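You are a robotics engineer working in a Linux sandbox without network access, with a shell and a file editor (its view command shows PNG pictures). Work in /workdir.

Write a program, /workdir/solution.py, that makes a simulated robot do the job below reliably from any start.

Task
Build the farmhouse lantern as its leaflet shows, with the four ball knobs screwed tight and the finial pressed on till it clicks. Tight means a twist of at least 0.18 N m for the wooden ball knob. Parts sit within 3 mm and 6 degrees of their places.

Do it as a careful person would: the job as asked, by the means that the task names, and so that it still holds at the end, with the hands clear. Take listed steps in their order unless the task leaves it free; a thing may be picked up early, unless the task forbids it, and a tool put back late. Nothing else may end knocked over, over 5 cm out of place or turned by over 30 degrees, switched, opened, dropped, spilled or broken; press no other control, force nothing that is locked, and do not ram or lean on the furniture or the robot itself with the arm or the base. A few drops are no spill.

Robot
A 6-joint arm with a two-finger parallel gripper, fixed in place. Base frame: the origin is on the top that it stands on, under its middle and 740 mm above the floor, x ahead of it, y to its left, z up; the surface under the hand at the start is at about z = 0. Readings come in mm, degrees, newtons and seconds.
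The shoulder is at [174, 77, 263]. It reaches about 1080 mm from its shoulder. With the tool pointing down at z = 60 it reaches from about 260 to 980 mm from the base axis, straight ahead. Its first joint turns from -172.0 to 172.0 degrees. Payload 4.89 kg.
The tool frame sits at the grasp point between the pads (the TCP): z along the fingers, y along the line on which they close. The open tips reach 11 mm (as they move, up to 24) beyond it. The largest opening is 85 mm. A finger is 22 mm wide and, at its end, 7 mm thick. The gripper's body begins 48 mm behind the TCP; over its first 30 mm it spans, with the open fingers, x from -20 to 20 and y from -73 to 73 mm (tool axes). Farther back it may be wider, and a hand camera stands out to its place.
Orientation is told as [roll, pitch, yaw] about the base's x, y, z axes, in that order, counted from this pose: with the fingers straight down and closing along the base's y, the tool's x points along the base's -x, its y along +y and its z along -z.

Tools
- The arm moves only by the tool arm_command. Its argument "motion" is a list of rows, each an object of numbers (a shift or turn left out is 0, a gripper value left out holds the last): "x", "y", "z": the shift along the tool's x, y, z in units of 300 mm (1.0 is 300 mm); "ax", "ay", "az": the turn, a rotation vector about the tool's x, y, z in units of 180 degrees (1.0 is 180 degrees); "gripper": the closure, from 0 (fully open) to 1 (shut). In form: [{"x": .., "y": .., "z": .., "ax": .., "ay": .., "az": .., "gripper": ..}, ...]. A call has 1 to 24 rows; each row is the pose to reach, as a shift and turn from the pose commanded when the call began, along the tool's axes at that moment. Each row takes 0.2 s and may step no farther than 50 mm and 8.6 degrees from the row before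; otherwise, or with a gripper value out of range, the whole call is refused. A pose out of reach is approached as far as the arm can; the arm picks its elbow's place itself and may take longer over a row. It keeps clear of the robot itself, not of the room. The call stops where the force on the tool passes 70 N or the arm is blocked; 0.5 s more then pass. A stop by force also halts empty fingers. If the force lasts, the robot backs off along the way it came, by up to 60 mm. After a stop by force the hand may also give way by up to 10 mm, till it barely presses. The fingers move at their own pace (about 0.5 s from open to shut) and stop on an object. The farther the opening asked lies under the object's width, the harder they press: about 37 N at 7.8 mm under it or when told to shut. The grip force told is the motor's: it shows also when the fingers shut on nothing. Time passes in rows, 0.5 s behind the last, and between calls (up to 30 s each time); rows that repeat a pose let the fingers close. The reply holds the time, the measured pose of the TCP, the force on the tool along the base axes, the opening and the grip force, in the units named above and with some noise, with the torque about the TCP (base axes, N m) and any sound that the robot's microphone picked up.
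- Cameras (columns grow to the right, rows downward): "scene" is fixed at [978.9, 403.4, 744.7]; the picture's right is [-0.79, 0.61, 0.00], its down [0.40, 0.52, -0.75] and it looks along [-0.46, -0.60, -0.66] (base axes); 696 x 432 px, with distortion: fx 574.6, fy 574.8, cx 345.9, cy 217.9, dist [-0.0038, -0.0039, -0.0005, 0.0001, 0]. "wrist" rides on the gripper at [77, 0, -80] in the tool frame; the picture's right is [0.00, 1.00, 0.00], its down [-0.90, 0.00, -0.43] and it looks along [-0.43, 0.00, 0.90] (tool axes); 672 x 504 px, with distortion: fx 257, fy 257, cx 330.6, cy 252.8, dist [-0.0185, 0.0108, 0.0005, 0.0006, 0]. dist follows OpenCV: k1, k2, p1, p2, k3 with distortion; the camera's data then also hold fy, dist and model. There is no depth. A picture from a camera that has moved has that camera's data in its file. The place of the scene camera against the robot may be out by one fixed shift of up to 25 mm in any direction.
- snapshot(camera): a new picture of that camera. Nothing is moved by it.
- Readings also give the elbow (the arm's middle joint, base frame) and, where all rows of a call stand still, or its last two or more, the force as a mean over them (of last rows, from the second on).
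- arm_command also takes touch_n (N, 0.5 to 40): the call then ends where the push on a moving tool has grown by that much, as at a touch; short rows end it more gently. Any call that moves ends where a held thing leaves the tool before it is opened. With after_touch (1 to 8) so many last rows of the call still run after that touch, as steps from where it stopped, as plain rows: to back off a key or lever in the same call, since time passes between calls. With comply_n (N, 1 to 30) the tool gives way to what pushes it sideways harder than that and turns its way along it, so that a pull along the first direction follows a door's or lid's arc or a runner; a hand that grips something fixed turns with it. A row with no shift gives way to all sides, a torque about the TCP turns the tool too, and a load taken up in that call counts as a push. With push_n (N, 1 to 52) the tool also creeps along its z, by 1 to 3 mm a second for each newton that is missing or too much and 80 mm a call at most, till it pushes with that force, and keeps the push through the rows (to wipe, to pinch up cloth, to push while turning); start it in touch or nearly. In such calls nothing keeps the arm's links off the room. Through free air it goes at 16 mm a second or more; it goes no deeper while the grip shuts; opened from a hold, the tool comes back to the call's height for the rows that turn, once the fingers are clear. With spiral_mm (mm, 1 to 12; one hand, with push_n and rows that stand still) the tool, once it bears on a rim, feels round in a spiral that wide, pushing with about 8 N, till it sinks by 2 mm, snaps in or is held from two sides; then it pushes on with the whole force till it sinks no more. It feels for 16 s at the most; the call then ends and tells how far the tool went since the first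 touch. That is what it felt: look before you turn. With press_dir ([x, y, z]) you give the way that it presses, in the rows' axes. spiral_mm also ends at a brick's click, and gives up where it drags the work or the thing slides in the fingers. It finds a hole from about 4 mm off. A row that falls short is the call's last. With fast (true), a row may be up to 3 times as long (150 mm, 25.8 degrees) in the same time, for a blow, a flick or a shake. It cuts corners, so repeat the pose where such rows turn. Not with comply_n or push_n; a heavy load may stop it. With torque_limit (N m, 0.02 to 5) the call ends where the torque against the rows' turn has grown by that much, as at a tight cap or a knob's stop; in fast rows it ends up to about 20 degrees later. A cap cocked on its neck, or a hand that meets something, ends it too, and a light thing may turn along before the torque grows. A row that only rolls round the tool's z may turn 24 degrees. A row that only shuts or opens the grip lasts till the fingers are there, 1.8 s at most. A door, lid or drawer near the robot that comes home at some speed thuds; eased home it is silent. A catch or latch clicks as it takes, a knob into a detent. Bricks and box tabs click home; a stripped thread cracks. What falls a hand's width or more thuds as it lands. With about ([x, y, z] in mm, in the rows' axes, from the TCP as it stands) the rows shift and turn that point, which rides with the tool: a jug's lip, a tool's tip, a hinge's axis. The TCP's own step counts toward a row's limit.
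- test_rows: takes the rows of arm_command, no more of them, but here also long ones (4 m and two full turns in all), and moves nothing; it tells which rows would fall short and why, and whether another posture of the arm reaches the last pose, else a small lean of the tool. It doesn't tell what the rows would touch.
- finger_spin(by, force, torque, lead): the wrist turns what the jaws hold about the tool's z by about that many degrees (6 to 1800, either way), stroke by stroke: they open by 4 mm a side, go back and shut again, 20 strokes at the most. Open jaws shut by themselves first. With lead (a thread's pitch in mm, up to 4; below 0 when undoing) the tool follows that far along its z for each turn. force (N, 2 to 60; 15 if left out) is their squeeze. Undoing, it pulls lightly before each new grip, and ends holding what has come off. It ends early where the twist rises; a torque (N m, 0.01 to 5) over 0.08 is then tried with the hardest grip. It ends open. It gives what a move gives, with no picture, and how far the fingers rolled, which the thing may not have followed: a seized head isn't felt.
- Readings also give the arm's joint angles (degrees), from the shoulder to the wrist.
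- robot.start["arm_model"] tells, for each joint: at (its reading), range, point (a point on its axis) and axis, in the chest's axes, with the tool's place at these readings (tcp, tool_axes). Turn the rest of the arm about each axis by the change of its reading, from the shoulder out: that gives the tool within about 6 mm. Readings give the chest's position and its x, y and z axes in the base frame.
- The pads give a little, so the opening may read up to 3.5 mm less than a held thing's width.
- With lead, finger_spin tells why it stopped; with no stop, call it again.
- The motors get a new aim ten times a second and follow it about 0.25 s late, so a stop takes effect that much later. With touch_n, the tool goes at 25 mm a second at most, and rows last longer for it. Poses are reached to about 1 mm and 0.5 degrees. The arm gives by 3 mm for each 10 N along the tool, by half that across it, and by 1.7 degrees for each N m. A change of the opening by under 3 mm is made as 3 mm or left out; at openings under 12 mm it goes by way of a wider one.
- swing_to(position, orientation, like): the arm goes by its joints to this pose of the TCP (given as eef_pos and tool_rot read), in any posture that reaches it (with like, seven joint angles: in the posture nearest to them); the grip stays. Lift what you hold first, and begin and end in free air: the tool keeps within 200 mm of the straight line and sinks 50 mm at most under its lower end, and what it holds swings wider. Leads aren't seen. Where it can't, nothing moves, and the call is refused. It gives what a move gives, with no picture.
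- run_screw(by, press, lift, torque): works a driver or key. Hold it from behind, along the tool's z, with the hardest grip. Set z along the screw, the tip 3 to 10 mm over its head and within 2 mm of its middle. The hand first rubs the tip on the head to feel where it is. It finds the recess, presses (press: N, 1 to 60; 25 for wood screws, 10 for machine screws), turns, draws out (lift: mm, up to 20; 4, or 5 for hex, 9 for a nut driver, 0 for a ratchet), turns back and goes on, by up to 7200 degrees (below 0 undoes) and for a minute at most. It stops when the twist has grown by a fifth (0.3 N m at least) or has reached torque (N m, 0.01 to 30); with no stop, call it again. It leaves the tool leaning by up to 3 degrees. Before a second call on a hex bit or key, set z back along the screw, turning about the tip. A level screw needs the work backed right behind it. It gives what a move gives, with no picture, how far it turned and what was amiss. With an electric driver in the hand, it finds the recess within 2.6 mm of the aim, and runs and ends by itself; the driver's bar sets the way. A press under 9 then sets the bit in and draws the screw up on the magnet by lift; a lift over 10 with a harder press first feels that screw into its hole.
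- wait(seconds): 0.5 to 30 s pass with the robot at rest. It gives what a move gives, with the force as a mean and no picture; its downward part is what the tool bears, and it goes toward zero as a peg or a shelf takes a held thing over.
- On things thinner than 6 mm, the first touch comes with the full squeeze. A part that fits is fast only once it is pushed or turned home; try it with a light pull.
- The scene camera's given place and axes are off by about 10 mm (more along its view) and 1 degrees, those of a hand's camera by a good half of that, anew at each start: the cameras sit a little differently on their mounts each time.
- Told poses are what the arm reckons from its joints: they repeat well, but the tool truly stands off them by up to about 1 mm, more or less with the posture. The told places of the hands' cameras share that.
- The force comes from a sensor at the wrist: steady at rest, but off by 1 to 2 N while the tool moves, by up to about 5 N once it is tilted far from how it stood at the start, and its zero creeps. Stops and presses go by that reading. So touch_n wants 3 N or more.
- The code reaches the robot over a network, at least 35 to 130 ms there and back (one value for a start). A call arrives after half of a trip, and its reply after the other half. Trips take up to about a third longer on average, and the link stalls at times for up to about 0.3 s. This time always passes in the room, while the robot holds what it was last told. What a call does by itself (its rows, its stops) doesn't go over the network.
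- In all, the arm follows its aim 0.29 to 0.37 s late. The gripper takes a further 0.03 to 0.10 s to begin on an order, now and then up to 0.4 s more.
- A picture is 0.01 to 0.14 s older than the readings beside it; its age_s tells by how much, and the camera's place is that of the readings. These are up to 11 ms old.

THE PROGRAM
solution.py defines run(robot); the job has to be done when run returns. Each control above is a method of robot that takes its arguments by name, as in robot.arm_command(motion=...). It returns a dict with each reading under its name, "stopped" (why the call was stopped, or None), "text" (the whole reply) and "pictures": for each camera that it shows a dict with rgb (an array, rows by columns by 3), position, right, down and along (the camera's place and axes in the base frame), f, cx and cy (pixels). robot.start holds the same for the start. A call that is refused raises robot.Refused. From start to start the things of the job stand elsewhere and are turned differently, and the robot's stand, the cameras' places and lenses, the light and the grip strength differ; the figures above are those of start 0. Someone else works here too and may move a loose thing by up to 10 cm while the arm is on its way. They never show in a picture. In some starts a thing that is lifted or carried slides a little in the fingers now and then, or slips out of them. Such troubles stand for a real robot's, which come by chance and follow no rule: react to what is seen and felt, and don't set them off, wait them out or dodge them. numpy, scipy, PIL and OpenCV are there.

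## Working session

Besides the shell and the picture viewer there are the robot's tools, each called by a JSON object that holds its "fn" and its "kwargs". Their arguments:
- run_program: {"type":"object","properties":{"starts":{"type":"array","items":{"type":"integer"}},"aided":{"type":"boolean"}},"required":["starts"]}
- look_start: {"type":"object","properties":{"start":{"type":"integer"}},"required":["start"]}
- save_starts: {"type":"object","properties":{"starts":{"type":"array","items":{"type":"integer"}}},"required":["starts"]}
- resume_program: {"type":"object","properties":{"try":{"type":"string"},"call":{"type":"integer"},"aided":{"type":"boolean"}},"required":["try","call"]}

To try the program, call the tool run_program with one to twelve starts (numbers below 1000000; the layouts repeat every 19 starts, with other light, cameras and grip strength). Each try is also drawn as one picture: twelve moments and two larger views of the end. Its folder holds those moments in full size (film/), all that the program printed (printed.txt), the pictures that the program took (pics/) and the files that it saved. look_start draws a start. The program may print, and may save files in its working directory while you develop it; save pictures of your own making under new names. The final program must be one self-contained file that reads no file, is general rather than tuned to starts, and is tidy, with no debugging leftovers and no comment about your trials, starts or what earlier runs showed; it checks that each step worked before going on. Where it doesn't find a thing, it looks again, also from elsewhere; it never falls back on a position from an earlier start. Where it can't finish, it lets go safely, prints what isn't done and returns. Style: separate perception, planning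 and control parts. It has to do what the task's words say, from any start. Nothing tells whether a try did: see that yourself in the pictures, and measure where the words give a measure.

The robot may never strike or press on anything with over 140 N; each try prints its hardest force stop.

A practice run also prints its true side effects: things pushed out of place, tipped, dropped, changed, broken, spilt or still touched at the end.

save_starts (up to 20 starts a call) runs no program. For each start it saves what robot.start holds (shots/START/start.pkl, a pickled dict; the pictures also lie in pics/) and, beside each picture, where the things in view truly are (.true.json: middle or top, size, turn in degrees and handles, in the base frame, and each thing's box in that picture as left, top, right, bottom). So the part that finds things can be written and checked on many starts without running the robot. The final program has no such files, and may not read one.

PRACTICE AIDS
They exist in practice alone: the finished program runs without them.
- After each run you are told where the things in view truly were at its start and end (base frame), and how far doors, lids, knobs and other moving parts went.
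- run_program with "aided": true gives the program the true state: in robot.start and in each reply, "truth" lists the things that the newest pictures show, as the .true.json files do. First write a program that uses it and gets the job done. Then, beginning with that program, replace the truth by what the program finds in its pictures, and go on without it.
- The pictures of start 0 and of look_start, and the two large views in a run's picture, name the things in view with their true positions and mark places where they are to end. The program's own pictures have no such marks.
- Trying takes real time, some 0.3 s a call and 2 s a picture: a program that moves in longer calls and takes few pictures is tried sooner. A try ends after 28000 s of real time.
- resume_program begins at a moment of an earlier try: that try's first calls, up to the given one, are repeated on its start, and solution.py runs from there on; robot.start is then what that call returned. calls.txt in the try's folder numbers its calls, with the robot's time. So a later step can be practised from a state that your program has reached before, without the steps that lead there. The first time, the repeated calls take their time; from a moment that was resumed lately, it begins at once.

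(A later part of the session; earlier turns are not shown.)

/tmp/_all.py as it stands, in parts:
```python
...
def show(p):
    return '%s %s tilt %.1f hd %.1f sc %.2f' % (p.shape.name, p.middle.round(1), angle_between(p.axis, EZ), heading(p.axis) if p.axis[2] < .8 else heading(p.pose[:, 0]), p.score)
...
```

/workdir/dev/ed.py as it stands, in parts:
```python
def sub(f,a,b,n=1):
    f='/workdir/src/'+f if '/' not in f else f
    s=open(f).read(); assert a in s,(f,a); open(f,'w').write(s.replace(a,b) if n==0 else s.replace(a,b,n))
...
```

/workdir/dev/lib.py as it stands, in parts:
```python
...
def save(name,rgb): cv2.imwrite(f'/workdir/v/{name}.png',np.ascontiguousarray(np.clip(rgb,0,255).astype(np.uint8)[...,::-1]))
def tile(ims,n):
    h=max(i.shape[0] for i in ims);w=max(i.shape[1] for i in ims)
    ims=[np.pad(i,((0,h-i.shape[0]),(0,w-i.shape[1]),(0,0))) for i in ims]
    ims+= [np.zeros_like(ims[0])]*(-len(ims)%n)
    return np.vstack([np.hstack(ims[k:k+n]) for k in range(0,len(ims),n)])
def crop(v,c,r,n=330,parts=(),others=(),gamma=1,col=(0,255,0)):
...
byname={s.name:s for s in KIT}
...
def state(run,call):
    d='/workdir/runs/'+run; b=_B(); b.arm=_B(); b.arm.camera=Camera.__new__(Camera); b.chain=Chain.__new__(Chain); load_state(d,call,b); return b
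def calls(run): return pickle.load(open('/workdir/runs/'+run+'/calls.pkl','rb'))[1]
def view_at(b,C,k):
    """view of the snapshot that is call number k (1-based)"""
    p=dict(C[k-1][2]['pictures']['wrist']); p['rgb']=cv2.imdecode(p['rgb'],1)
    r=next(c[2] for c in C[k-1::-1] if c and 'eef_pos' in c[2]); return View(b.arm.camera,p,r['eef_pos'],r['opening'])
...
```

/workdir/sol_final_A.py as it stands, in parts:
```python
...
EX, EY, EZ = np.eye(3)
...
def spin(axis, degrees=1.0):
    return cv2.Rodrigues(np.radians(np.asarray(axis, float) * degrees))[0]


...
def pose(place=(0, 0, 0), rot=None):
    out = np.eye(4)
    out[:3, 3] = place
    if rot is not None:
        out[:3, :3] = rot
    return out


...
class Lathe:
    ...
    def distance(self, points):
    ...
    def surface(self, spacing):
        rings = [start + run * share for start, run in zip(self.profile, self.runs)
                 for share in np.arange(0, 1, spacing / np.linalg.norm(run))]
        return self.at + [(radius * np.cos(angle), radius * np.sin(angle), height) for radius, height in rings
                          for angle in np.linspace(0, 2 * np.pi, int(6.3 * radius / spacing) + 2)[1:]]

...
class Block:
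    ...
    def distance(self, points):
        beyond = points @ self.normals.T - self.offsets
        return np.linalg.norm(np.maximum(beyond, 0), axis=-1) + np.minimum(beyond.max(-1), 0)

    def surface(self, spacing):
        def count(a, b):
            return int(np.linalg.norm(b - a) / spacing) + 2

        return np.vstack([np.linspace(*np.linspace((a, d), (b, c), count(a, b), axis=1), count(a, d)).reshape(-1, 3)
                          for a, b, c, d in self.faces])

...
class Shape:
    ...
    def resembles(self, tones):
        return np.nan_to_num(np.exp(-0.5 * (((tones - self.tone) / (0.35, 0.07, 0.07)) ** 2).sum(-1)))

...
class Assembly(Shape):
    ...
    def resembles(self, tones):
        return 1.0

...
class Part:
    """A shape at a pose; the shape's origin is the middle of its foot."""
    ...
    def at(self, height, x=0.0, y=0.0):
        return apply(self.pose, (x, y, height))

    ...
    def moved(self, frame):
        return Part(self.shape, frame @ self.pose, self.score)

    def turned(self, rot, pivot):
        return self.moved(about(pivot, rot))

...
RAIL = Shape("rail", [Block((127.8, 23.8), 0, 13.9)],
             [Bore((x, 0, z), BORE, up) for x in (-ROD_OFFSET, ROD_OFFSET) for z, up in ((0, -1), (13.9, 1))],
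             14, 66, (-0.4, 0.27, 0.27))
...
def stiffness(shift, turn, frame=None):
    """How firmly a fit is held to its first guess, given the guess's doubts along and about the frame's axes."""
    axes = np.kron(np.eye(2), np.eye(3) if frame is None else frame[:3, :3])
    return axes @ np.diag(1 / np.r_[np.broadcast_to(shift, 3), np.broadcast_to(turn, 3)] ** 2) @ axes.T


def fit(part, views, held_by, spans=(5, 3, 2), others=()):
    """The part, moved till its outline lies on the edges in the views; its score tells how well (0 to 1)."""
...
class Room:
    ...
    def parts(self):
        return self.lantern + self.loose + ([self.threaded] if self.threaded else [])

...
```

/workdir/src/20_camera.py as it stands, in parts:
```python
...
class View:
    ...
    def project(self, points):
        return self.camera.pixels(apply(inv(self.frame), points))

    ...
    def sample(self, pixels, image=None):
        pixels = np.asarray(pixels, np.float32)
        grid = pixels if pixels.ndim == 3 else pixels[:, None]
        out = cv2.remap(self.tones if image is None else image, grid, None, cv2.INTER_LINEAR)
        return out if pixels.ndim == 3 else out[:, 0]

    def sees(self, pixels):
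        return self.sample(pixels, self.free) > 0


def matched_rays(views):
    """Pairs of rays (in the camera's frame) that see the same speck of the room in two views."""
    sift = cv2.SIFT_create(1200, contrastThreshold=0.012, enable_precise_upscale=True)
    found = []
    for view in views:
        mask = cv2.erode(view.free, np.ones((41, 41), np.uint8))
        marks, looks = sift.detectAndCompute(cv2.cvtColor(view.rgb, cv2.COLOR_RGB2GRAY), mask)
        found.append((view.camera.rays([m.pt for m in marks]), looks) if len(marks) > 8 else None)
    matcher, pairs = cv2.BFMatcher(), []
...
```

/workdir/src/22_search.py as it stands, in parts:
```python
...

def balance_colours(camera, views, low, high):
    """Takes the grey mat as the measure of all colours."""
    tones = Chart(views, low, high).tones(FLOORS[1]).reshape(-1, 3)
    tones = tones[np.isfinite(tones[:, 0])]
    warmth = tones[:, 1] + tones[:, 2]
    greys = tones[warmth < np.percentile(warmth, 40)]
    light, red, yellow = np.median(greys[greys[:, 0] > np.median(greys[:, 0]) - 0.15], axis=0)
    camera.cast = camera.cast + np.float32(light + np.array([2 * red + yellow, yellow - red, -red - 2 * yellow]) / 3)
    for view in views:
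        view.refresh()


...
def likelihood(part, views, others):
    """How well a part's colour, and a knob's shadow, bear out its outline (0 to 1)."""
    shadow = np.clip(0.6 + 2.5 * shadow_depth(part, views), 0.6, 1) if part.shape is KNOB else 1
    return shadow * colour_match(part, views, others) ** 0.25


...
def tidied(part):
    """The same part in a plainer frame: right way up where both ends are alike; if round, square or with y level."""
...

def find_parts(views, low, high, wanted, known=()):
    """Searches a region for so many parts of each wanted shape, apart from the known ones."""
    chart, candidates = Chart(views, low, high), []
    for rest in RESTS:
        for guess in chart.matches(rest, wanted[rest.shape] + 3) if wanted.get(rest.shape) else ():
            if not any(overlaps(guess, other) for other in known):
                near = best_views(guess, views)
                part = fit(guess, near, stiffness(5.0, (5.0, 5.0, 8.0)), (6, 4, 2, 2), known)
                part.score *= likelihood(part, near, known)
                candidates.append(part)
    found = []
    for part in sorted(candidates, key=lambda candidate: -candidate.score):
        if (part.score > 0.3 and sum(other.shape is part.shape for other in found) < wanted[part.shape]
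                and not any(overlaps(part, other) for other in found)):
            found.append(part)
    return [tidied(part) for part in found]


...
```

```bash
cd /workdir; cat dev/lib.py; cat dev/debug.py; cat dev/ed.py; cat dev/t42.py; ls runs | tail -32 | tr '\n' ' '; du -sh runs; df -h /workdir | tail -1
```

```text
import glob,pickle,json,os,sys,time
src=''.join(open(f).read() for f in sorted(glob.glob('/workdir/src/*.py')))
src+=open('/workdir/dev/debug.py').read()
open('/tmp/_all.py','w').write(src)
exec(compile(src,'/tmp/_all.py','exec'))
_D['dir']='/tmp/replay';os.makedirs('/tmp/replay',exist_ok=True)
np.set_printoptions(precision=2,suppress=True,linewidth=170)
def survey_dir(i): return [d for d in glob.glob(f'/workdir/runs/00[567]_start{i}')][0]
def start_camera(i):
    s=pickle.load(open(f'/workdir/shots/{i%19}/start.pkl','rb'))
    return Camera(s['pictures']['wrist'],pose(s['eef_pos'],Rotation.from_euler('xyz',s['tool_rot'],degrees=True).as_matrix()@FINGERS_DOWN))
def load_old(d,cam):
    V=[]
    for p in pickle.load(open(d+'/log.pkl','rb')):
        if p['cam']!='wrist': continue
        p['rgb']=cv2.imdecode(p['png'],1); v=View(cam,p,p['eef'],p['opening']); v.tag=p['tag']; V.append(v)
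    return V
def survey(i):
    cam=start_camera(i); V=load_old(survey_dir(i),cam); f=f'/workdir/dev/cal{i}.pkl'
    if os.path.exists(f): cam.mount,sp=pickle.load(open(f,'rb'))
    else:
        sp=calibrate(cam,V); pickle.dump((cam.mount,sp),open(f,'wb'))
    return cam,V,sp
def truth(i):
    return json.load(open(f'/workdir/shots/{i%19}/pics/000_scene.true.json'))['things']
def save(name,rgb): cv2.imwrite(f'/workdir/v/{name}.png',np.ascontiguousarray(np.clip(rgb,0,255).astype(np.uint8)[...,::-1]))
def tile(ims,n):
    h=max(i.shape[0] for i in ims);w=max(i.shape[1] for i in ims)
    ims=[np.pad(i,((0,h-i.shape[0]),(0,w-i.shape[1]),(0,0))) for i in ims]
    ims+= [np.zeros_like(ims[0])]*(-len(ims)%n)
    return np.vstack([np.hstack(ims[k:k+n]) for k in range(0,len(ims),n)])
def crop(v,c,r,n=330,parts=(),others=(),gamma=1,col=(0,255,0)):
    c=np.array(c,float);d=unit(c-v.eye);a=np.cross(d,EZ) if abs(d[2])<.995 else EX;a=unit(a);b=np.cross(d,a)
    u,w=np.meshgrid(np.linspace(-r,r,n),np.linspace(-r,r,n))
    o=cv2.remap(v.rgb,v.project(c+u[...,None]*a+w[...,None]*b).astype('f4'),None,cv2.INTER_CUBIC)
    o=(255*(o/255.)**gamma).astype(np.uint8)
    for p in parts:
        P=visible_outline(p,v,others)[0]-v.eye;P=P*((c-v.eye)@d/(P@d))[:,None]+v.eye-c
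        for x,y in zip(P@a,P@b): cv2.circle(o,(int(((x+r)/2/r*(n-1))*8),int(((y+r)/2/r*(n-1))*8)),7,col,-1,shift=3)
    return o
def lying(shape,c,h,mid=None):
    R=align(EZ,level(h));return Part(shape,pose(np.array(c)-R[:,2]*(mid or shape.height/2),R))

byname={s.name:s for s in KIT}
def found(i,V):
    f=f'/workdir/dev/found{i}.pkl'
    if os.path.exists(f): return [Part(byname[n],p,s) for n,p,s in pickle.load(open(f,'rb'))]
    F=find_parts(V,(-150,-600),(1050,110),KIT); pickle.dump([(p.shape.name,p.pose,p.score) for p in F],open(f,'wb')); return F
class _B: pass
def state(run,call):
    d='/workdir/runs/'+run; b=_B(); b.arm=_B(); b.arm.camera=Camera.__new__(Camera); b.chain=Chain.__new__(Chain); load_state(d,call,b); return b
def calls(run): return pickle.load(open('/workdir/runs/'+run+'/calls.pkl','rb'))[1]
def view_at(b,C,k):
    """view of the snapshot that is call number k (1-based)"""
    p=dict(C[k-1][2]['pictures']['wrist']); p['rgb']=cv2.imdecode(p['rgb'],1)
    r=next(c[2] for c in C[k-1::-1] if c and 'eef_pos' in c[2]); return View(b.arm.camera,p,r['eef_pos'],r['opening'])
def make_room(i):
    f=f'/workdir/dev/room{i}.pkl'
    st=pickle.load(open(f'/workdir/shots/{i}/start.pkl','rb'))
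    if not os.path.exists(f):
        lo,hi=TABLE_LOW,TABLE_HIGH
        cam,V,sp=survey(i); balance_colours(cam,V,lo,hi); F=found(i,V)
        room=Room(Chain(st),Fixtures(Chart(V,lo,hi),sp,[p for p in F if p.shape in (BASE,ROOF)]),F)
        room.base=examine(room.base,best_views(room.base,V),[])
        room.loose=[examine(p,best_views(p,V),[]) if abs(room.fixtures.inside_mat(p.middle))<p.shape.radius and p.shape is not KNOB else p for p in room.loose]
        pickle.dump(({**room.fixtures.__dict__,'chart':None},[_flat(p) for p in room.parts]),open(f,'wb'))
    d,P=pickle.load(open(f,'rb')); fx=Fixtures.__new__(Fixtures); fx.__dict__.update(d)
    return Room(Chain(st),fx,[_part(*p) for p in P])
def topmap(room,s=1,x0=-200,y0=100,w=1300,h=800):
    fx=room.fixtures; im=np.zeros((int(h*s),int(w*s),3),np.uint8)
    for P,c in ((fx.points,(90,90,90)),(fx.points[fx.points[:,2]>9],(255,0,0)),(room.STAND,(0,0,255)),*[(p.surface,(0,255,0)) for p in room.parts]):
        for x,y,z in P[::2]: cv2.circle(im,(int((x-x0)*s),int((y0-y)*s)),1,c)
    return im


# ---- development only ----
import pickle, time, traceback
np.set_printoptions(precision=2, suppress=True, linewidth=220)
_D = dict(log=None, calls=[], sk=[], t0=time.time())
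def trace(*a, **k):
    if _D['log'] is None: _D['log'] = open(_D.get('dir', '.') + '/log.txt', 'w')
    print('[%d]' % len(_D['calls']), *[round(x, 2) if isinstance(x, float) else x for x in a], **k, file=_D['log']); _D['log'].flush()
def extras(r):
    return [x for x in r['text'].split('\n') if x.split(':')[0] not in ('clock', 'eef_pos', 'tool_rot', 'force', 'moment', 'opening', 'finger_force', 'joint angles', 'elbow', 'chest position', 'chest axes', "joints allow a turn about the tool's z of", 'mean force') and not x.startswith(('hardest', 'stops so far', 'stopped'))] or ''
def show(p):
    return '%s %s tilt %.1f hd %.1f sc %.2f' % (p.shape.name, p.middle.round(1), angle_between(p.axis, EZ), heading(p.axis) if p.axis[2] < .8 else heading(p.pose[:, 0]), p.score)
def sketch(view, parts, others=(), more=()):
    ims = []
    for v in [*more, view]:
        im = cv2.resize(v.rgb, None, fx=2, fy=2, interpolation=cv2.INTER_CUBIC)
        for p, c in zip(parts, [(0, 255, 0), (255, 0, 255), (255, 255, 0)] * 9):
            P = visible_outline(p, v, [o for o in others if o is not p])[0]
            for x, y in (v.project(P) if len(P) else ()): cv2.circle(im, (int((2 * x + .5) * 8), int((2 * y + .5) * 8)), 6, c, -1, shift=3)
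        if len(more):
            h = int(np.clip(parts[0].shape.radius * 3.5, 110, 240)); c = np.clip(2 * v.project(parts[0].middle), h, (1344 - h, 1008 - h)).astype(int)
            im = im[c[1] - h:c[1] + h, c[0] - h:c[0] + h]
        ims.append(im)
    _D['k'] = _D.get('k', 0) + 1 if _D.get('last') == len(_D['calls']) else 0; _D['last'] = len(_D['calls'])
    cv2.imwrite(_D.get('dir', '.') + '/sk%03d%s.jpg' % (len(_D['calls']), '_%d' % _D['k'] if _D['k'] else ''), np.hstack(ims)[..., ::-1], [1, 85])
RESUME = None
def _flat(p): return (p.shape.name, p.pose, p.score)
def _part(n, p, s): return Part(next(x for x in KIT if x.name == n), p, s)
def checkpoint(b, step):
    trace('=====', len(b.room.built), step.shape.name, step.seat[:3, 3], 'clock', b.arm.reply['clock'])
    f = dict(b.room.fixtures.__dict__); f['chart'] = None
    if not _D.get('fx'): pickle.dump((f, b.arm.camera.__dict__, b.chain.__dict__), open(_D.get('dir', '.') + '/ck.pkl', 'wb')); _D['fx'] = 1
    pickle.dump((len(b.room.built), _flat(b.room.base), [_flat(p) for p in b.room.loose], b.arm.aim, b.last_place, b.arm.camera.mount, b.room.shunned), open(_D.get('dir', '.') + '/ck%03d.pkl' % len(_D['calls']), 'wb'))
def load_state(d, call, b):
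    f, cam, ch = pickle.load(open(d + '/ck.pkl', 'rb'))
    n, base, loose, aim, last, mount, shunned = pickle.load(open(d + '/ck%03d.pkl' % call, 'rb'))
    fx = Fixtures.__new__(Fixtures); fx.__dict__.update(f); b.arm.camera.__dict__.update(cam); b.chain.__dict__.update(ch); b.arm.camera.mount = mount
    b.room = Room(b.chain, fx, [_part(*p) for p in [base] + loose]); b.room.built = leaflet_steps()[:n]; b.arm.aim, b.last_place, b.room.shunned = aim, last, shunned
def resume(b):
    if RESUME: load_state(*RESUME, b); _D['calls'] += [None] * RESUME[1]
class _Rec:
    def __init__(s, robot): s.robot, s.start, s.Refused = robot, robot.start, robot.Refused
    def __getattr__(s, name):
        def call(**k):
            r = getattr(s.robot, name)(**k); c = dict(r)
            c['pictures'] = {n: {**p, 'rgb': cv2.imencode('.png', p['rgb'])[1]} for n, p in r.get('pictures', {}).items()}
            _D['calls'].append((name, k, c)); return r
        return call
_run = run
def run(robot):
    if RESUME: robot.start = {**pickle.load(open('/workdir/shots/0/start.pkl', 'rb')), **{k: v for k, v in robot.start.items() if k != 'pictures'}}
    try: _run(_Rec(robot))
    except Exception: trace(traceback.format_exc()); print(traceback.format_exc()[-600:])
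    trace('END real', time.time() - _D['t0'], 'cpu', time.process_time())
    if 'dir' not in _D: pickle.dump((robot.start, _D['calls']), open('calls.pkl', 'wb'))
def sub(f,a,b,n=1):
    f='/workdir/src/'+f if '/' not in f else f
    s=open(f).read(); assert a in s,(f,a); open(f,'w').write(s.replace(a,b) if n==0 else s.replace(a,b,n))
def cut(f,a,b,new):
    """replace from a up to (not including) b; b=None: to the end"""
    f='/workdir/src/'+f if '/' not in f else f
    s=open(f).read(); i=s.index(a); j=len(s) if b is None else s.index(b,i+1); open(f,'w').write(s[:i]+new+s[j:])
exec(open('/workdir/dev/lib.py').read())
rng=np.random.default_rng(int(sys.argv[2])); steps=leaflet_steps()
kind=sys.argv[1]; shape=byname[kind]; n={'knob':17,'finial':19,'spindle':8,'rail':11,'candle':1}[kind]
ok=0;N=int(sys.argv[3])
for t in range(N):
    i=rng.integers(19); room=make_room(i); room.built=steps[:n]
    keep=[]
    for s in steps[n+1:]:
        keep+=[p for p in room.loose if p.shape is s.shape and p not in keep][:1]
    room.loose=keep
    while True:
        side=rng.integers(4)*90; yaw=rng.uniform(0,360) if rng.random()<.5 or shape is KNOB else heading(room.base.pose[:,0])+side+90+rng.choice([0,180])
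        rot=spin(EZ,yaw)@spin(EY,rng.choice([0,90,132,180]) if shape is KNOB else 0 if shape is RAIL else 90)
        if shape is RAIL: rot=spin(EZ,yaw)
        out=room.base.pose[:3,:3]@level(side); al=np.cross(EZ,out); u=rng.uniform(-70,70)
        c=room.base.at(0)+al*u+out*75; p=resting(shape,rot,np.r_[c[:2],0]); d=-((p.surface-c)@out).min()+rng.uniform(0,6)
        c=c+out*d; c[2]=room.fixtures.floor(c); p=tidied(resting(shape,rot,c)); p.score=.7
        if all(o.distance(p.surface[::7]).min()>0 for o in room.loose) and p.distance(Room.STAND[::3]).min()>0: break
    room.loose.append(p); t0=time.time()
    plan=plan_pick(room,p,steps[n],0)
    if not plan and shape is RAIL: plan=plan_tow(room,p,steps[n],0)
    if not plan:
        t1=time.time(); plan=plan_shove(room,p)
        if plan: print('shove',plan[1],'z',plan[0][:3,2],'%.0fs'%(time.time()-t1),bool(plan_pick(room.without(p),plan[2],steps[n],0)))
    ok+=bool(plan)
    if not plan or len(sys.argv)>4: print(bool(plan),i,show(p),'u %.0f'%u,'%.1fs'%(time.time()-t0))
print(kind,ok,'of',N)
029_start86 030_start100 030_start101 030_start102 030_start103 030_start104 030_start105 030_start96 030_start97 030_start98 030_start99 031_start6 032_start1 032_start10 032_start13 032_start16 032_start18 032_start2 032_start3 032_start4 032_start7 032_start9 033_start106 033_start107 033_start108 033_start109 033_start110 033_start111 033_start112 033_start113 033_start114 033_start115 18G	runs
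/dev/vda        252G   20G   62G  24% /
```

```bash
cd /workdir; python - <<'E'
import glob,re,numpy as np
for f in sorted(glob.glob('runs/0[123][0-9]_*/log.txt')):
    if f.startswith(('runs/032','runs/031')): continue
    L=open(f).read().split('\n'); base=None; step=None
    num=lambda s:np.array([float(x) for x in s.split()])
    for i,l in enumerate(L):
        m=re.match(r'base \[([^\]]*)\]',l)
        if m: base=num(m[1])
        if '=====' in l: step=l.split()[2:4]
        if 'TROUBLE' in l and 'slipped' in l and base is not None:
            m=re.search(r'\{[^}]*\} \[([^\]]*)\]',L[i-1])
            if m:
                p=num(m[1]); print(f[5:-8],step,'dist %.0f z %.0f'%(np.linalg.norm((p-base)[:2]),p[2]), 'touch' in L[i-1])
E
```

```text
013_start4 ['8', 'spindle'] dist 159 z 293 False
018_start12 ['14', 'roof'] dist 158 z 265 False
018_start6 ['14', 'roof'] dist 257 z 195 False
021_start22 ['12', 'rail'] dist 147 z 64 False
021_start22 ['19', 'finial'] dist 292 z 66 False
021_start34 ['9', 'spindle'] dist 91 z 293 False
021_start35 ['7', 'spindle'] dist 168 z 253 False
021_start35 ['7', 'spindle'] dist 212 z 125 False
022_start13 ['6', 'spindle'] dist 355 z 122 False
022_start13 ['14', 'roof'] dist 182 z 261 False
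022_start35 ['6', 'spindle'] dist 119 z 294 False
022_start37 ['14', 'roof'] dist 344 z 159 False
022_start4 ['14', 'roof'] dist 402 z 89 False
023_start40 ['1', 'candle'] dist 140 z 254 False
023_start41 ['19', 'finial'] dist 331 z 129 False
023_start55 ['8', 'spindle'] dist 360 z 121 False
024_start62 ['5', 'rail'] dist 291 z 61 False
024_start62 ['14', 'roof'] dist 167 z 260 False
024_start68 ['1', 'candle'] dist 117 z 263 False
024_start68 ['9', 'spindle'] dist 204 z 96 False
024_start71 ['7', 'spindle'] dist 219 z 231 False
028_start94 ['3', 'rail'] dist 116 z 235 False
030_start100 ['19', 'finial'] dist 211 z 181 False
030_start101 ['14', 'roof'] dist 371 z 157 False
030_start97 ['1', 'candle'] dist 155 z 104 False
030_start97 ['10', 'rail'] dist 151 z 234 False
```

```bash
cd /workdir; export OMP_NUM_THREADS=1 OPENBLAS_NUM_THREADS=1; for s in 1 2 9 16 10 7 13 18 3; do echo "== $s: $(ls runs/032_start$s/ck*.pkl | sed 's/.*ck//;s/.pkl//' | tr '\n' ' ')"; grep -E "look about" runs/032_start$s/log.txt | cut -c1-150 | tail -4; done
```

```text
== 1:  029 053 077 103 127 152 176 200 231 255 328 393 
[619] look about [ 244.04 -182.48    0.  ] ['rail [ 223.4 -151.6    8.8] tilt 84.9 hd -92.2 sc 0.36']
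[656] look about [ 243.76 -182.48    0.  ] ['rail [ 223.2 -151.9    9.8] tilt 83.1 hd -91.9 sc 0.38']
[694] look about [ 244.03 -182.61    0.  ] []
[731] look about [ 244.15 -183.24    0.  ] ['rail [ 223.4 -152.7    9.6] tilt 82.7 hd -92.5 sc 0.38']
== 2:  029 055 079 1013 105 1055 129 153 179 241 314 532 707 809 945 
[889] look about [ 417.78 -205.53    0.  ] []
[901] look about [ 514.3 -224.8    0. ] ['rail [ 585.4 -255.3   20.9] tilt 89.4 hd -46.7 sc 0.73']
[985] look about [ 652.  -297.5    0. ] ['rail [ 660.4 -292.5   16.3] tilt 0.3 hd 120.7 sc 0.76', 'rail [ 502.4 -180.    25.7] tilt 6.6 hd 165.7 sc 0.
[1025] look about [ 660.07 -292.66    0.  ] []
== 9:  029 053 077 111 135 159 183 207 232 256 280 304 329 394 436 
[370] look about [ 430.82 -254.73    0.  ] []
[370] look about [ 381.9 -232.8    0. ] []
[406] look about [ 245.71 -170.09    0.  ] []
== 16:  029 053 149 173 197 222 301 325 349 373 
[91] look about [ 424.9 -286.6    0. ] []
[103] look about [ 358.32 -447.56    0.  ] ['candle [ 398.7 -411.1   34.4] tilt 89.3 hd -94.2 sc 0.75', 'spindle [ 463.3 -482.5   11.6] tilt 89.8 hd -
[265] look about [ 429.7  -254.91    0.  ] []
[277] look about [ 526.  -295.6    0. ] ['rail [ 537.3 -298.2   16.8] tilt 10.0 hd 126.7 sc 0.52']
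== 10:  029 055 079 
[122] look about [ 428.24 -254.41    0.  ] []
[122] look about [ 458.6 -243.3    0. ] []
== 7:  029 151 175 283 
[105] look about [ 475.04 -410.44    0.  ] ['cup [ 463.4 -251.3   24. ] tilt 12.9 hd -91.7 sc 0.49']
[218] look about [ 419.32 -162.49    0.  ] []
[218] look about [ 425.4 -167.     0. ] []
[259] look about [609.52 -91.72   0.  ] ['rail [668.9 -53.4   7.6] tilt 1.2 hd 90.4 sc 0.88']
== 13:  029 053 077 101 125 149 173 237 262 286 310 336 366 467 546 626 
[522] look about [ 315.39 -219.87    0.  ] []
[584] look about [ 442.96 -186.41    0.  ] []
[584] look about [ 447.3 -245.1    0. ] []
[596] look about [  48.53 -414.68    0.  ] []
== 18:  029 053 077 101 125 151 175 237 299 341 
[213] look about [ 425.2 -297.6    0. ] []
[275] look about [ 428.86 -254.46    0.  ] []
[275] look about [ 372.2 -237.9    0. ] []
[311] look about [ 619.29 -443.2     0.  ] ['spindle [ 558.4 -513.3   11.8] tilt 87.8 hd 178.7 sc 0.41', 'spindle [ 483.  -513.    11.6] tilt 89.8 hd 
== 3:  029 053 077 101 125 149 173 198 222 287 
[260] look about [ 455.84 -185.75    0.  ] []
[263] look about [ 465.4 -261.8    0. ] ['spindle [ 358.3 -262.1    9.1] tilt 85.3 hd 141.2 sc 0.50']
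[305] look about [ 369.91 -271.5     0.  ] ['spindle [ 360.8 -274.6   20.5] tilt 89.9 hd -42.9 sc 0.78']
```

```bash
cd /workdir; export OMP_NUM_THREADS=1 OPENBLAS_NUM_THREADS=1; cat > dev/cases.py <<'E'
exec(open('/workdir/dev/lib.py').read())
# name: run, ck, look-about call, true middle, shape
CASES=[('032_start1',393,508,(223,-158,22),'rail'),('032_start2',1013,985,(505,-179,48),'rail'),('032_start9',329,370,(348,-265,53),'rail'),
('032_start16',222,265,(540,-298,29),'rail'),('032_start10',79,122,(492,-229,38),'rail'),('032_start7',175,218,(437,-230,39),'rail'),
('032_start13',546,584,(424,-302,81),'roof'),('032_start18',237,275,(380,-353,49),'spindle')]
def case(k):
    run,ck,call,mid,name=CASES[k]; b=state(run,ck); C=calls(run)
    ks=[i+1 for i in range(call) if C[i] and C[i][0]=='snapshot'][-4:]
    return b,[view_at(b,C,i) for i in ks],np.array(mid,float),byname[name]
if __name__=='__main__' and 'show' in sys.argv:
    ims=[]
    for k in range(len(CASES)):
        b,V,mid,shape=case(k); pickle.dump(0,open('/dev/null','wb'))
        ims+=[crop(v,mid,130,200) for v in V]
    save('a',tile(ims,8))
E
python dev/cases.py show
```

```text
(no output)
```

View /workdir/v/a.png

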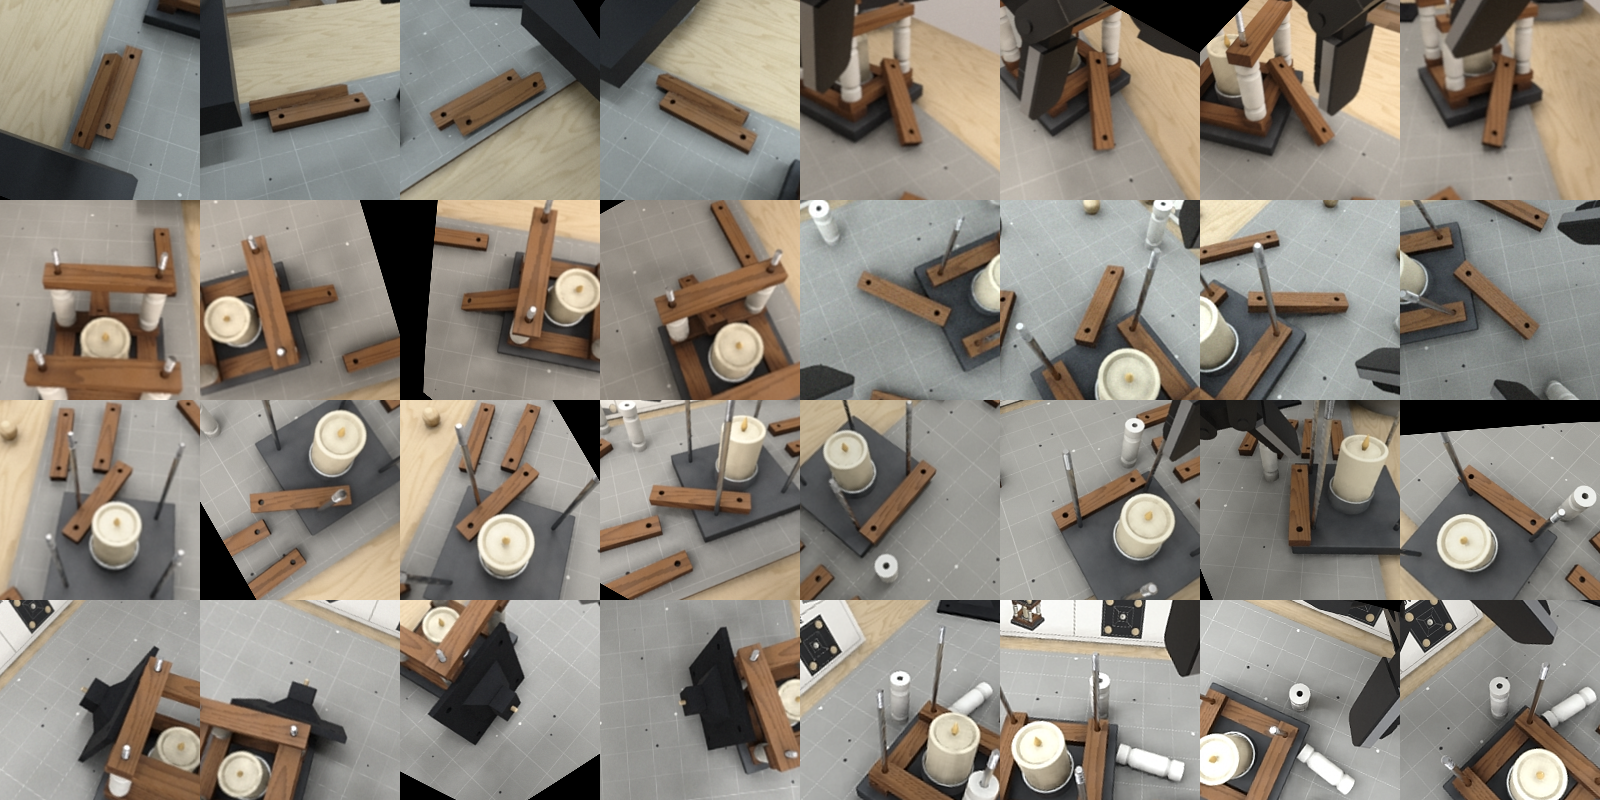

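```bash
cd /workdir; export OMP_NUM_THREADS=1 OPENBLAS_NUM_THREADS=1; cat > /tmp/e1.py <<'E'
exec(open('/workdir/dev/ed.py').read())
sub('20_camera.py','''    def sees(self, pixels):
        return self.sample(pixels, self.free) > 0
''','''    def sees(self, pixels):
        return self.sample(pixels, self.free) > 0

    def depths(self, parts):
        """For each pixel, how far from the eye it would show one of the parts."""
        depths = np.full(self.rgb.shape[:2], 1e4, np.float32)
        for part in parts:
            points = part.surface[self.sees(self.project(part.surface))]
            columns, rows = np.round(self.project(points)).astype(int).T
            np.minimum.at(depths, (rows, columns), np.linalg.norm(points - self.eye, axis=1))
        return cv2.erode(depths, np.ones((7, 7)))
''')
sub('22_search.py','''def balance_colours(''','''class Cloud:
    """The air over a region, marked where the views show a shape's colour that no known part accounts for."""
    STEP, HEIGHT = 5.0, 150.0

    def __init__(self, shape, views, low, high, known):
        self.shape, self.low = shape, np.array([*low, 0.0])
        self.grid = np.stack(np.meshgrid(*(np.arange(a, b, self.STEP) for a, b in zip(self.low, (*high, self.HEIGHT))),
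                                         indexing="ij"), -1)
        points = self.grid.reshape(len(self.grid), -1, 3)
        pro, contra = np.zeros((2, *points.shape[:2]))
        for view in views:
            pixels, far = view.project(points), np.linalg.norm(points - view.eye, axis=2)
            shown = view.sees(pixels) & (far < view.sample(pixels, view.depths(known)))
            alike = view.sample(pixels, (shape.resembles(view.tones) > 0.05).astype(np.float32))
            pro += shown * alike * (view.sample(pixels, view.depths([part for part in known if part.shape is shape])) > 5e3)
            contra += shown * (1 - alike)
        self.marked = ((pro > 1.5) & (contra < 0.6)).reshape(self.grid.shape[:3])
        self.merit = ndimage.gaussian_filter((pro - 1.5 * contra).reshape(self.grid.shape[:3]), 0.6)

    def matches(self, count):
        """Parts in any attitude that fill the marked patches of about their size."""
        labels, _ = ndimage.label(self.marked)
        sizes = np.bincount(labels.ravel())[1:] / len(self.shape.surface)
        patches = [label + 1 for label in np.argsort(-sizes) if 0.08 < sizes[label] < 6][:count]
        return [self.filled(self.grid[labels == label].mean(0), seed) for label in patches for seed in range(3)]

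    def filled(self, place, seed):
        """The part that takes in the most marked air near a place, by a search that narrows round its best guesses."""
        random, middle = np.random.default_rng(seed), self.shape.height / 2 * EZ
        points = random.permutation(self.shape.surface)[:120] - middle
        rots, places = Rotation.from_quat(random.normal(size=(600, 4))), np.tile(place, (600, 1))
        for spread in np.geomspace(12, 1, 12):
            rots = Rotation.from_rotvec(random.normal(0, spread, (600, 3)), degrees=True) * rots
            places = places + random.normal(0, spread / 1.5, (600, 3))
            cells = (np.einsum("nij,kj->ink", rots.as_matrix(), points) + (places - self.low).T[..., None]) / self.STEP
            best = np.repeat(np.argsort(-ndimage.map_coordinates(self.merit, cells, order=1, cval=-4).mean(1))[:30], 20)
            rots, places = rots[best], places[best]
        return Part(self.shape, pose(places[0], rots[0].as_matrix()) @ pose(-middle))


def balance_colours(''')
E
python /tmp/e1.py; cat > dev/t50.py <<'E'
exec(open('/workdir/dev/cases.py').read())
ims=[]
for k in range(len(CASES)):
    b,V,mid,shape=case(k); room=b.room
    known=[p for p in room.parts if p in room.lantern or True]
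    print(CASES[k][:2],mid,[show(p) for p in room.loose if p.shape is shape and np.linalg.norm(p.middle-mid)<150])
    t=time.time(); c=Cloud(shape,V,mid[:2]-180,mid[:2]+180,known); t1=time.time()-t
    lab,_=ndimage.label(c.marked); print('  sizes',np.sort(np.bincount(lab.ravel())[1:])[::-1][:4]/len(shape.surface))
    G=c.matches(2); t2=time.time()-t; F=[]
    for g in G:
        f=fit(g,V,stiffness(6,8),(10,6,4,2,2),known); F.append(f); print('   ',show(tidied(g)),'->',show(tidied(f)),'lik %.2f'%likelihood(f,V,known))
    print('  t %.1f %.1f %.1f'%(t1,t2,time.time()-t))
    ims+=[crop(v,mid,130,200,[max(F,key=lambda p:p.score)] if F else [],known) for v in V]
save('a',tile(ims,8))
E
python dev/t50.py
```

```text
('032_start1', 393) [ 223. -158.   22.] ['rail [ 268.4 -212.    15.8] tilt 1.5 hd 177.6 sc 0.84', 'rail [ 244.1 -169.7   15.7] tilt 0.1 hd 2.1 sc 0.86']
  sizes [0.35 0.02 0.01 0.  ]
    rail [ 226.3 -154.7   16.4] tilt 62.4 hd 87.5 sc 0.00 -> rail [ 222.8 -153.    20.5] tilt 52.2 hd 89.7 sc 0.40 lik 0.80
    rail [ 222.8 -156.3   17.3] tilt 52.9 hd 89.9 sc 0.00 -> rail [ 222.9 -154.7   21.9] tilt 39.4 hd 88.6 sc 0.70 lik 0.82
    rail [ 227.2 -154.2   17.4] tilt 60.4 hd 83.6 sc 0.00 -> rail [ 222.9 -154.7   21.9] tilt 39.5 hd 88.6 sc 0.70 lik 0.82
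  t 0.1 0.3 0.5
('032_start2', 1013) [ 505. -179.   48.] []
  sizes [0.85 0.73 0.14 0.01]
    rail [ 506.9 -177.3   32.6] tilt 87.7 hd 70.1 sc 0.00 -> rail [ 502.1 -179.8   26.9] tilt 88.2 hd 71.9 sc 0.35 lik 0.96
    rail [ 495.4 -173.6   31.4] tilt 86.7 hd 68.6 sc 0.00 -> rail [ 502.9 -173.5   27.1] tilt 76.7 hd 66.8 sc 0.30 lik 0.96
    rail [ 499.6 -174.9   34. ] tilt 89.4 hd 69.4 sc 0.00 -> rail [ 501.  -174.5   33.1] tilt 78.2 hd 67.0 sc 0.32 lik 0.96
    rail [ 663.8 -299.3   14.1] tilt 78.0 hd -151.2 sc 0.00 -> rail [ 662.  -291.8   12.9] tilt 72.9 hd -149.5 sc 0.47 lik 0.96
    rail [ 658.1 -294.3   14. ] tilt 78.0 hd -153.1 sc 0.00 -> rail [ 660.9 -292.4   11.8] tilt 78.6 hd -156.1 sc 0.31 lik 0.95
    rail [ 659.3 -296.    13.8] tilt 77.2 hd -152.9 sc 0.00 -> rail [ 661.2 -292.3   11.7] tilt 80.4 hd -155.9 sc 0.31 lik 0.94
  t 0.1 0.4 1.0
('032_start9', 329) [ 348. -265.   53.] ['rail [ 245.3 -169.9   14.8] tilt 0.8 hd 2.1 sc 0.83']
  sizes [0.78 0.03 0.01 0.  ]
    rail [ 344.7 -266.3   57.3] tilt 89.5 hd -88.8 sc 0.00 -> rail [ 350.2 -266.7   57.8] tilt 86.7 hd 99.0 sc 0.39 lik 0.79
    rail [ 344.  -264.3   59.3] tilt 88.2 hd 95.2 sc 0.00 -> rail [ 342.9 -265.3   54.3] tilt 83.1 hd 105.4 sc 0.40 lik 0.79
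    rail [ 343.6 -265.6   60.2] tilt 80.2 hd 104.2 sc 0.00 -> rail [ 350.  -265.    59.5] tilt 82.9 hd 106.4 sc 0.41 lik 0.78
  t 0.1 0.3 0.8
('032_start16', 222) [ 540. -298.   29.] ['rail [ 614.6 -341.    16.3] tilt 1.4 hd 175.1 sc 0.86', 'rail [ 575.7 -159.8   15.8] tilt 0.6 hd 140.9 sc 0.86']
  sizes [0.68 0.01 0.   0.  ]
    rail [ 537.9 -300.4   27. ] tilt 78.4 hd 37.0 sc 0.00 -> rail [ 537.5 -297.8   32.9] tilt 57.8 hd 31.2 sc 0.41 lik 1.00
    rail [ 538.  -301.8   32. ] tilt 82.2 hd 36.0 sc 0.00 -> rail [ 537.5 -297.8   32.9] tilt 57.9 hd 31.2 sc 0.41 lik 1.00
    rail [ 539.4 -300.4   27.6] tilt 76.6 hd 36.1 sc 0.00 -> rail [ 537.5 -297.8   33. ] tilt 57.7 hd 31.2 sc 0.41 lik 1.00
  t 0.1 0.3 0.7
('032_start10', 79) [ 492. -229.   38.] ['rail [ 613.6 -284.    16.3] tilt 1.6 hd 176.0 sc 0.84', 'rail [ 613.4 -226.8   16.3] tilt 0.1 hd 177.0 sc 0.83', 'rail [ 593.5 -161.    16.1] tilt 1.9 hd 4.2 sc 0.82']
  sizes [0.8  0.05 0.02 0.01]
    rail [ 493.3 -231.2   40.9] tilt 89.3 hd -117.3 sc 0.00 -> rail [ 490.1 -230.3   36.6] tilt 72.0 hd 62.6 sc 0.39 lik 0.97
    rail [ 494.6 -230.1   41.3] tilt 86.6 hd 63.4 sc 0.00 -> rail [ 491.1 -231.2   38.8] tilt 72.5 hd 62.3 sc 0.37 lik 0.97
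    rail [ 493.4 -228.9   37.5] tilt 88.6 hd -115.7 sc 0.00 -> rail [ 491.2 -229.4   34.9] tilt 84.6 hd -111.1 sc 0.33 lik 0.97
  t 0.1 0.3 0.8
('032_start7', 175) [ 437. -230.   39.] ['rail [ 436.3 -333.2   16.2] tilt 0.9 hd 173.6 sc 0.90']
  sizes [0.73 0.   0.   0.  ]
    rail [ 433.7 -229.2   47.1] tilt 81.5 hd -84.9 sc 0.00 -> rail [ 436.1 -226.2   34.3] tilt 86.9 hd -85.1 sc 0.59 lik 0.99
    rail [ 433.2 -230.9   47.6] tilt 83.7 hd -84.9 sc 0.00 -> rail [ 436.7 -229.8   41.9] tilt 68.3 hd 98.8 sc 0.34 lik 1.00
    rail [ 433.1 -229.8   47.6] tilt 76.0 hd -86.0 sc 0.00 -> rail [ 436.2 -230.9   38.7] tilt 57.5 hd -85.2 sc 0.34 lik 1.00
  t 0.1 0.3 0.8
('032_start13', 546) [ 424. -302.   81.] []
  sizes [1.42 0.05 0.   0.  ]
    roof [ 421.5 -299.2   72.1] tilt 78.9 hd -84.2 sc 0.00 -> roof [ 423.4 -302.4   80.9] tilt 71.6 hd -83.8 sc 0.71 lik 0.99
    roof [ 424.9 -300.8   72.9] tilt 76.6 hd -83.2 sc 0.00 -> roof [ 423.4 -302.4   80.9] tilt 71.6 hd -83.8 sc 0.71 lik 0.99
    roof [ 420.8 -298.9   72. ] tilt 78.0 hd -84.5 sc 0.00 -> roof [ 423.4 -302.4   80.9] tilt 71.6 hd -83.8 sc 0.71 lik 0.99
  t 0.1 0.3 1.2
('032_start18', 237) [ 380. -353.   49.] []
  sizes [123.45  35.56   0.58   0.22]
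    spindle [ 456.8 -247.6  130. ] tilt 84.4 hd 9.3 sc 0.00 -> spindle [ 459.6 -245.   141.8] tilt 88.7 hd -169.9 sc 0.22 lik 0.82
    spindle [ 455.1 -248.3  130.5] tilt 83.8 hd 7.1 sc 0.00 -> spindle [ 457.4 -244.6  136.3] tilt 87.0 hd -170.4 sc 0.22 lik 0.85
    spindle [ 453.1 -248.9  130.6] tilt 84.6 hd 9.8 sc 0.00 -> spindle [ 447.3 -248.   125. ] tilt 86.3 hd -170.4 sc 0.20 lik 0.82
    spindle [ 530.8 -229.5   88. ] tilt 28.3 hd -132.7 sc 0.00 -> spindle [ 528.7 -228.9   90.6] tilt 19.5 hd -133.8 sc 0.14 lik 0.98
    spindle [ 542.2 -212.    96. ] tilt 49.3 hd 90.9 sc 0.00 -> spindle [ 541.4 -211.9   90.8] tilt 45.5 hd 85.0 sc 0.15 lik 0.92
    spindle [ 542.  -219.4   70.1] tilt 23.2 hd 89.2 sc 0.00 -> spindle [ 537.4 -217.9   85.5] tilt 16.9 hd 87.8 sc 0.14 lik 0.97
  t 0.1 0.4 1.5
```

```bash
cd /workdir; export OMP_NUM_THREADS=1 OPENBLAS_NUM_THREADS=1; cat > /tmp/e1.py <<'E'
exec(open('/workdir/dev/ed.py').read())
sub('22_search.py','''        sizes = np.bincount(labels.ravel())[1:] / len(self.shape.surface)
        patches = [label + 1 for label in np.argsort(-sizes) if 0.08 < sizes[label] < 6][:count]
        return [self.filled(self.grid[labels == label].mean(0), seed) for label in patches for seed in range(3)]

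    def filled(self, place, seed):''','''        sizes = np.bincount(labels.ravel())[1:] / len(self.shape.surface)
        patches = [label + 1 for label in np.argsort(-sizes) if 0.08 < sizes[label] < 6][:count]
        return [self.filled(self.grid[labels == label].mean(0)) for label in patches]

    def filled(self, place):''')
sub('22_search.py','np.random.default_rng(seed), self.shape','np.random.default_rng(0), self.shape')
sub('22_search.py','''def find_parts(views''','''def fit_stray(guess, views, others):
    """The best fit of a part that may lean on something; its patch of colour does not tell how a rail is rolled."""
    rolls = range(0, 180, 30) if guess.shape is RAIL else (0, -8, 8)
    guesses = (guess.turned(spin(guess.pose[:3, 0], roll), guess.middle).moved(pose(lift * EZ))
               for roll in rolls for lift in (0, -7, 7))
    best = max((fit(option, views, stiffness(6, 8), (10, 6, 4, 2, 2), others) for option in guesses),
               key=lambda option: option.score)
    best.score *= likelihood(best, views, others)
    return best


def find_parts(views''')
E
python /tmp/e1.py; cat > dev/t50.py <<'E'
exec(open('/workdir/dev/cases.py').read())
ims=[]
for k in range(len(CASES)-1):
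    b,V,mid,shape=case(k); room=b.room
    known=[p for p in room.parts]
    print(CASES[k][:2],mid)
    t=time.time(); c=Cloud(shape,V,mid[:2]-180,mid[:2]+180,known); t1=time.time()-t
    G=c.matches(2); t2=time.time()-t; F=[]
    for g in G:
        f=fit_stray(g,V,known); F.append(f); print('   ',show(tidied(g)),'->',show(tidied(f)),'pen %.1f'%min(o.distance(f.surface).min() for o in known))
    print('  t %.1f %.1f %.1f'%(t1,t2,time.time()-t))
    ims+=[crop(v,mid,100,200,F,known) for v in V]
save('a',tile(ims,8))
E
python dev/t50.py
```

```text
('032_start1', 393) [ 223. -158.   22.]
    rail [ 226.3 -154.7   16.4] tilt 62.4 hd 87.5 sc 0.00 -> rail [ 222.9 -154.6   21.9] tilt 39.3 hd 88.6 sc 0.57 pen -4.6
  t 0.2 0.2 1.4
('032_start2', 1013) [ 505. -179.   48.]
    rail [ 506.9 -177.3   32.6] tilt 87.7 hd 70.1 sc 0.00 -> rail [ 504.3 -179.2   47.8] tilt 31.5 hd -17.0 sc 0.58 pen -1.5
    rail [ 663.8 -299.3   14.1] tilt 78.0 hd -151.2 sc 0.00 -> rail [ 660.4 -292.5   16.2] tilt 0.4 hd 120.7 sc 0.76 pen 95.2
  t 0.1 0.2 3.2
('032_start9', 329) [ 348. -265.   53.]
    rail [ 344.7 -266.3   57.3] tilt 89.5 hd -88.8 sc 0.00 -> rail [ 345.1 -265.5   55.4] tilt 42.9 hd 179.2 sc 0.44 pen 7.1
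  t 0.1 0.2 2.5
('032_start16', 222) [ 540. -298.   29.]
    rail [ 537.9 -300.4   27. ] tilt 78.4 hd 37.0 sc 0.00 -> rail [ 535.6 -298.5   29.5] tilt 15.4 hd 127.8 sc 0.86 pen -6.7
  t 0.1 0.2 2.5
('032_start10', 79) [ 492. -229.   38.]
    rail [ 493.3 -231.2   40.9] tilt 89.3 hd -117.3 sc 0.00 -> rail [ 491.2 -229.    38.7] tilt 0.4 hd -27.1 sc 0.76 pen 0.7
  t 0.1 0.2 3.0
('032_start7', 175) [ 437. -230.   39.]
    rail [ 433.7 -229.2   47.1] tilt 81.5 hd -84.9 sc 0.00 -> rail [ 436.  -230.8   38.7] tilt 1.9 hd -175.1 sc 0.83 pen 0.2
  t 0.1 0.2 3.1
('032_start13', 546) [ 424. -302.   81.]
    roof [ 421.5 -299.2   72.1] tilt 78.9 hd -84.2 sc 0.00 -> roof [ 423.4 -302.4   80.9] tilt 71.6 hd -83.8 sc 0.71 pen -0.3
  t 0.1 0.2 2.6
```

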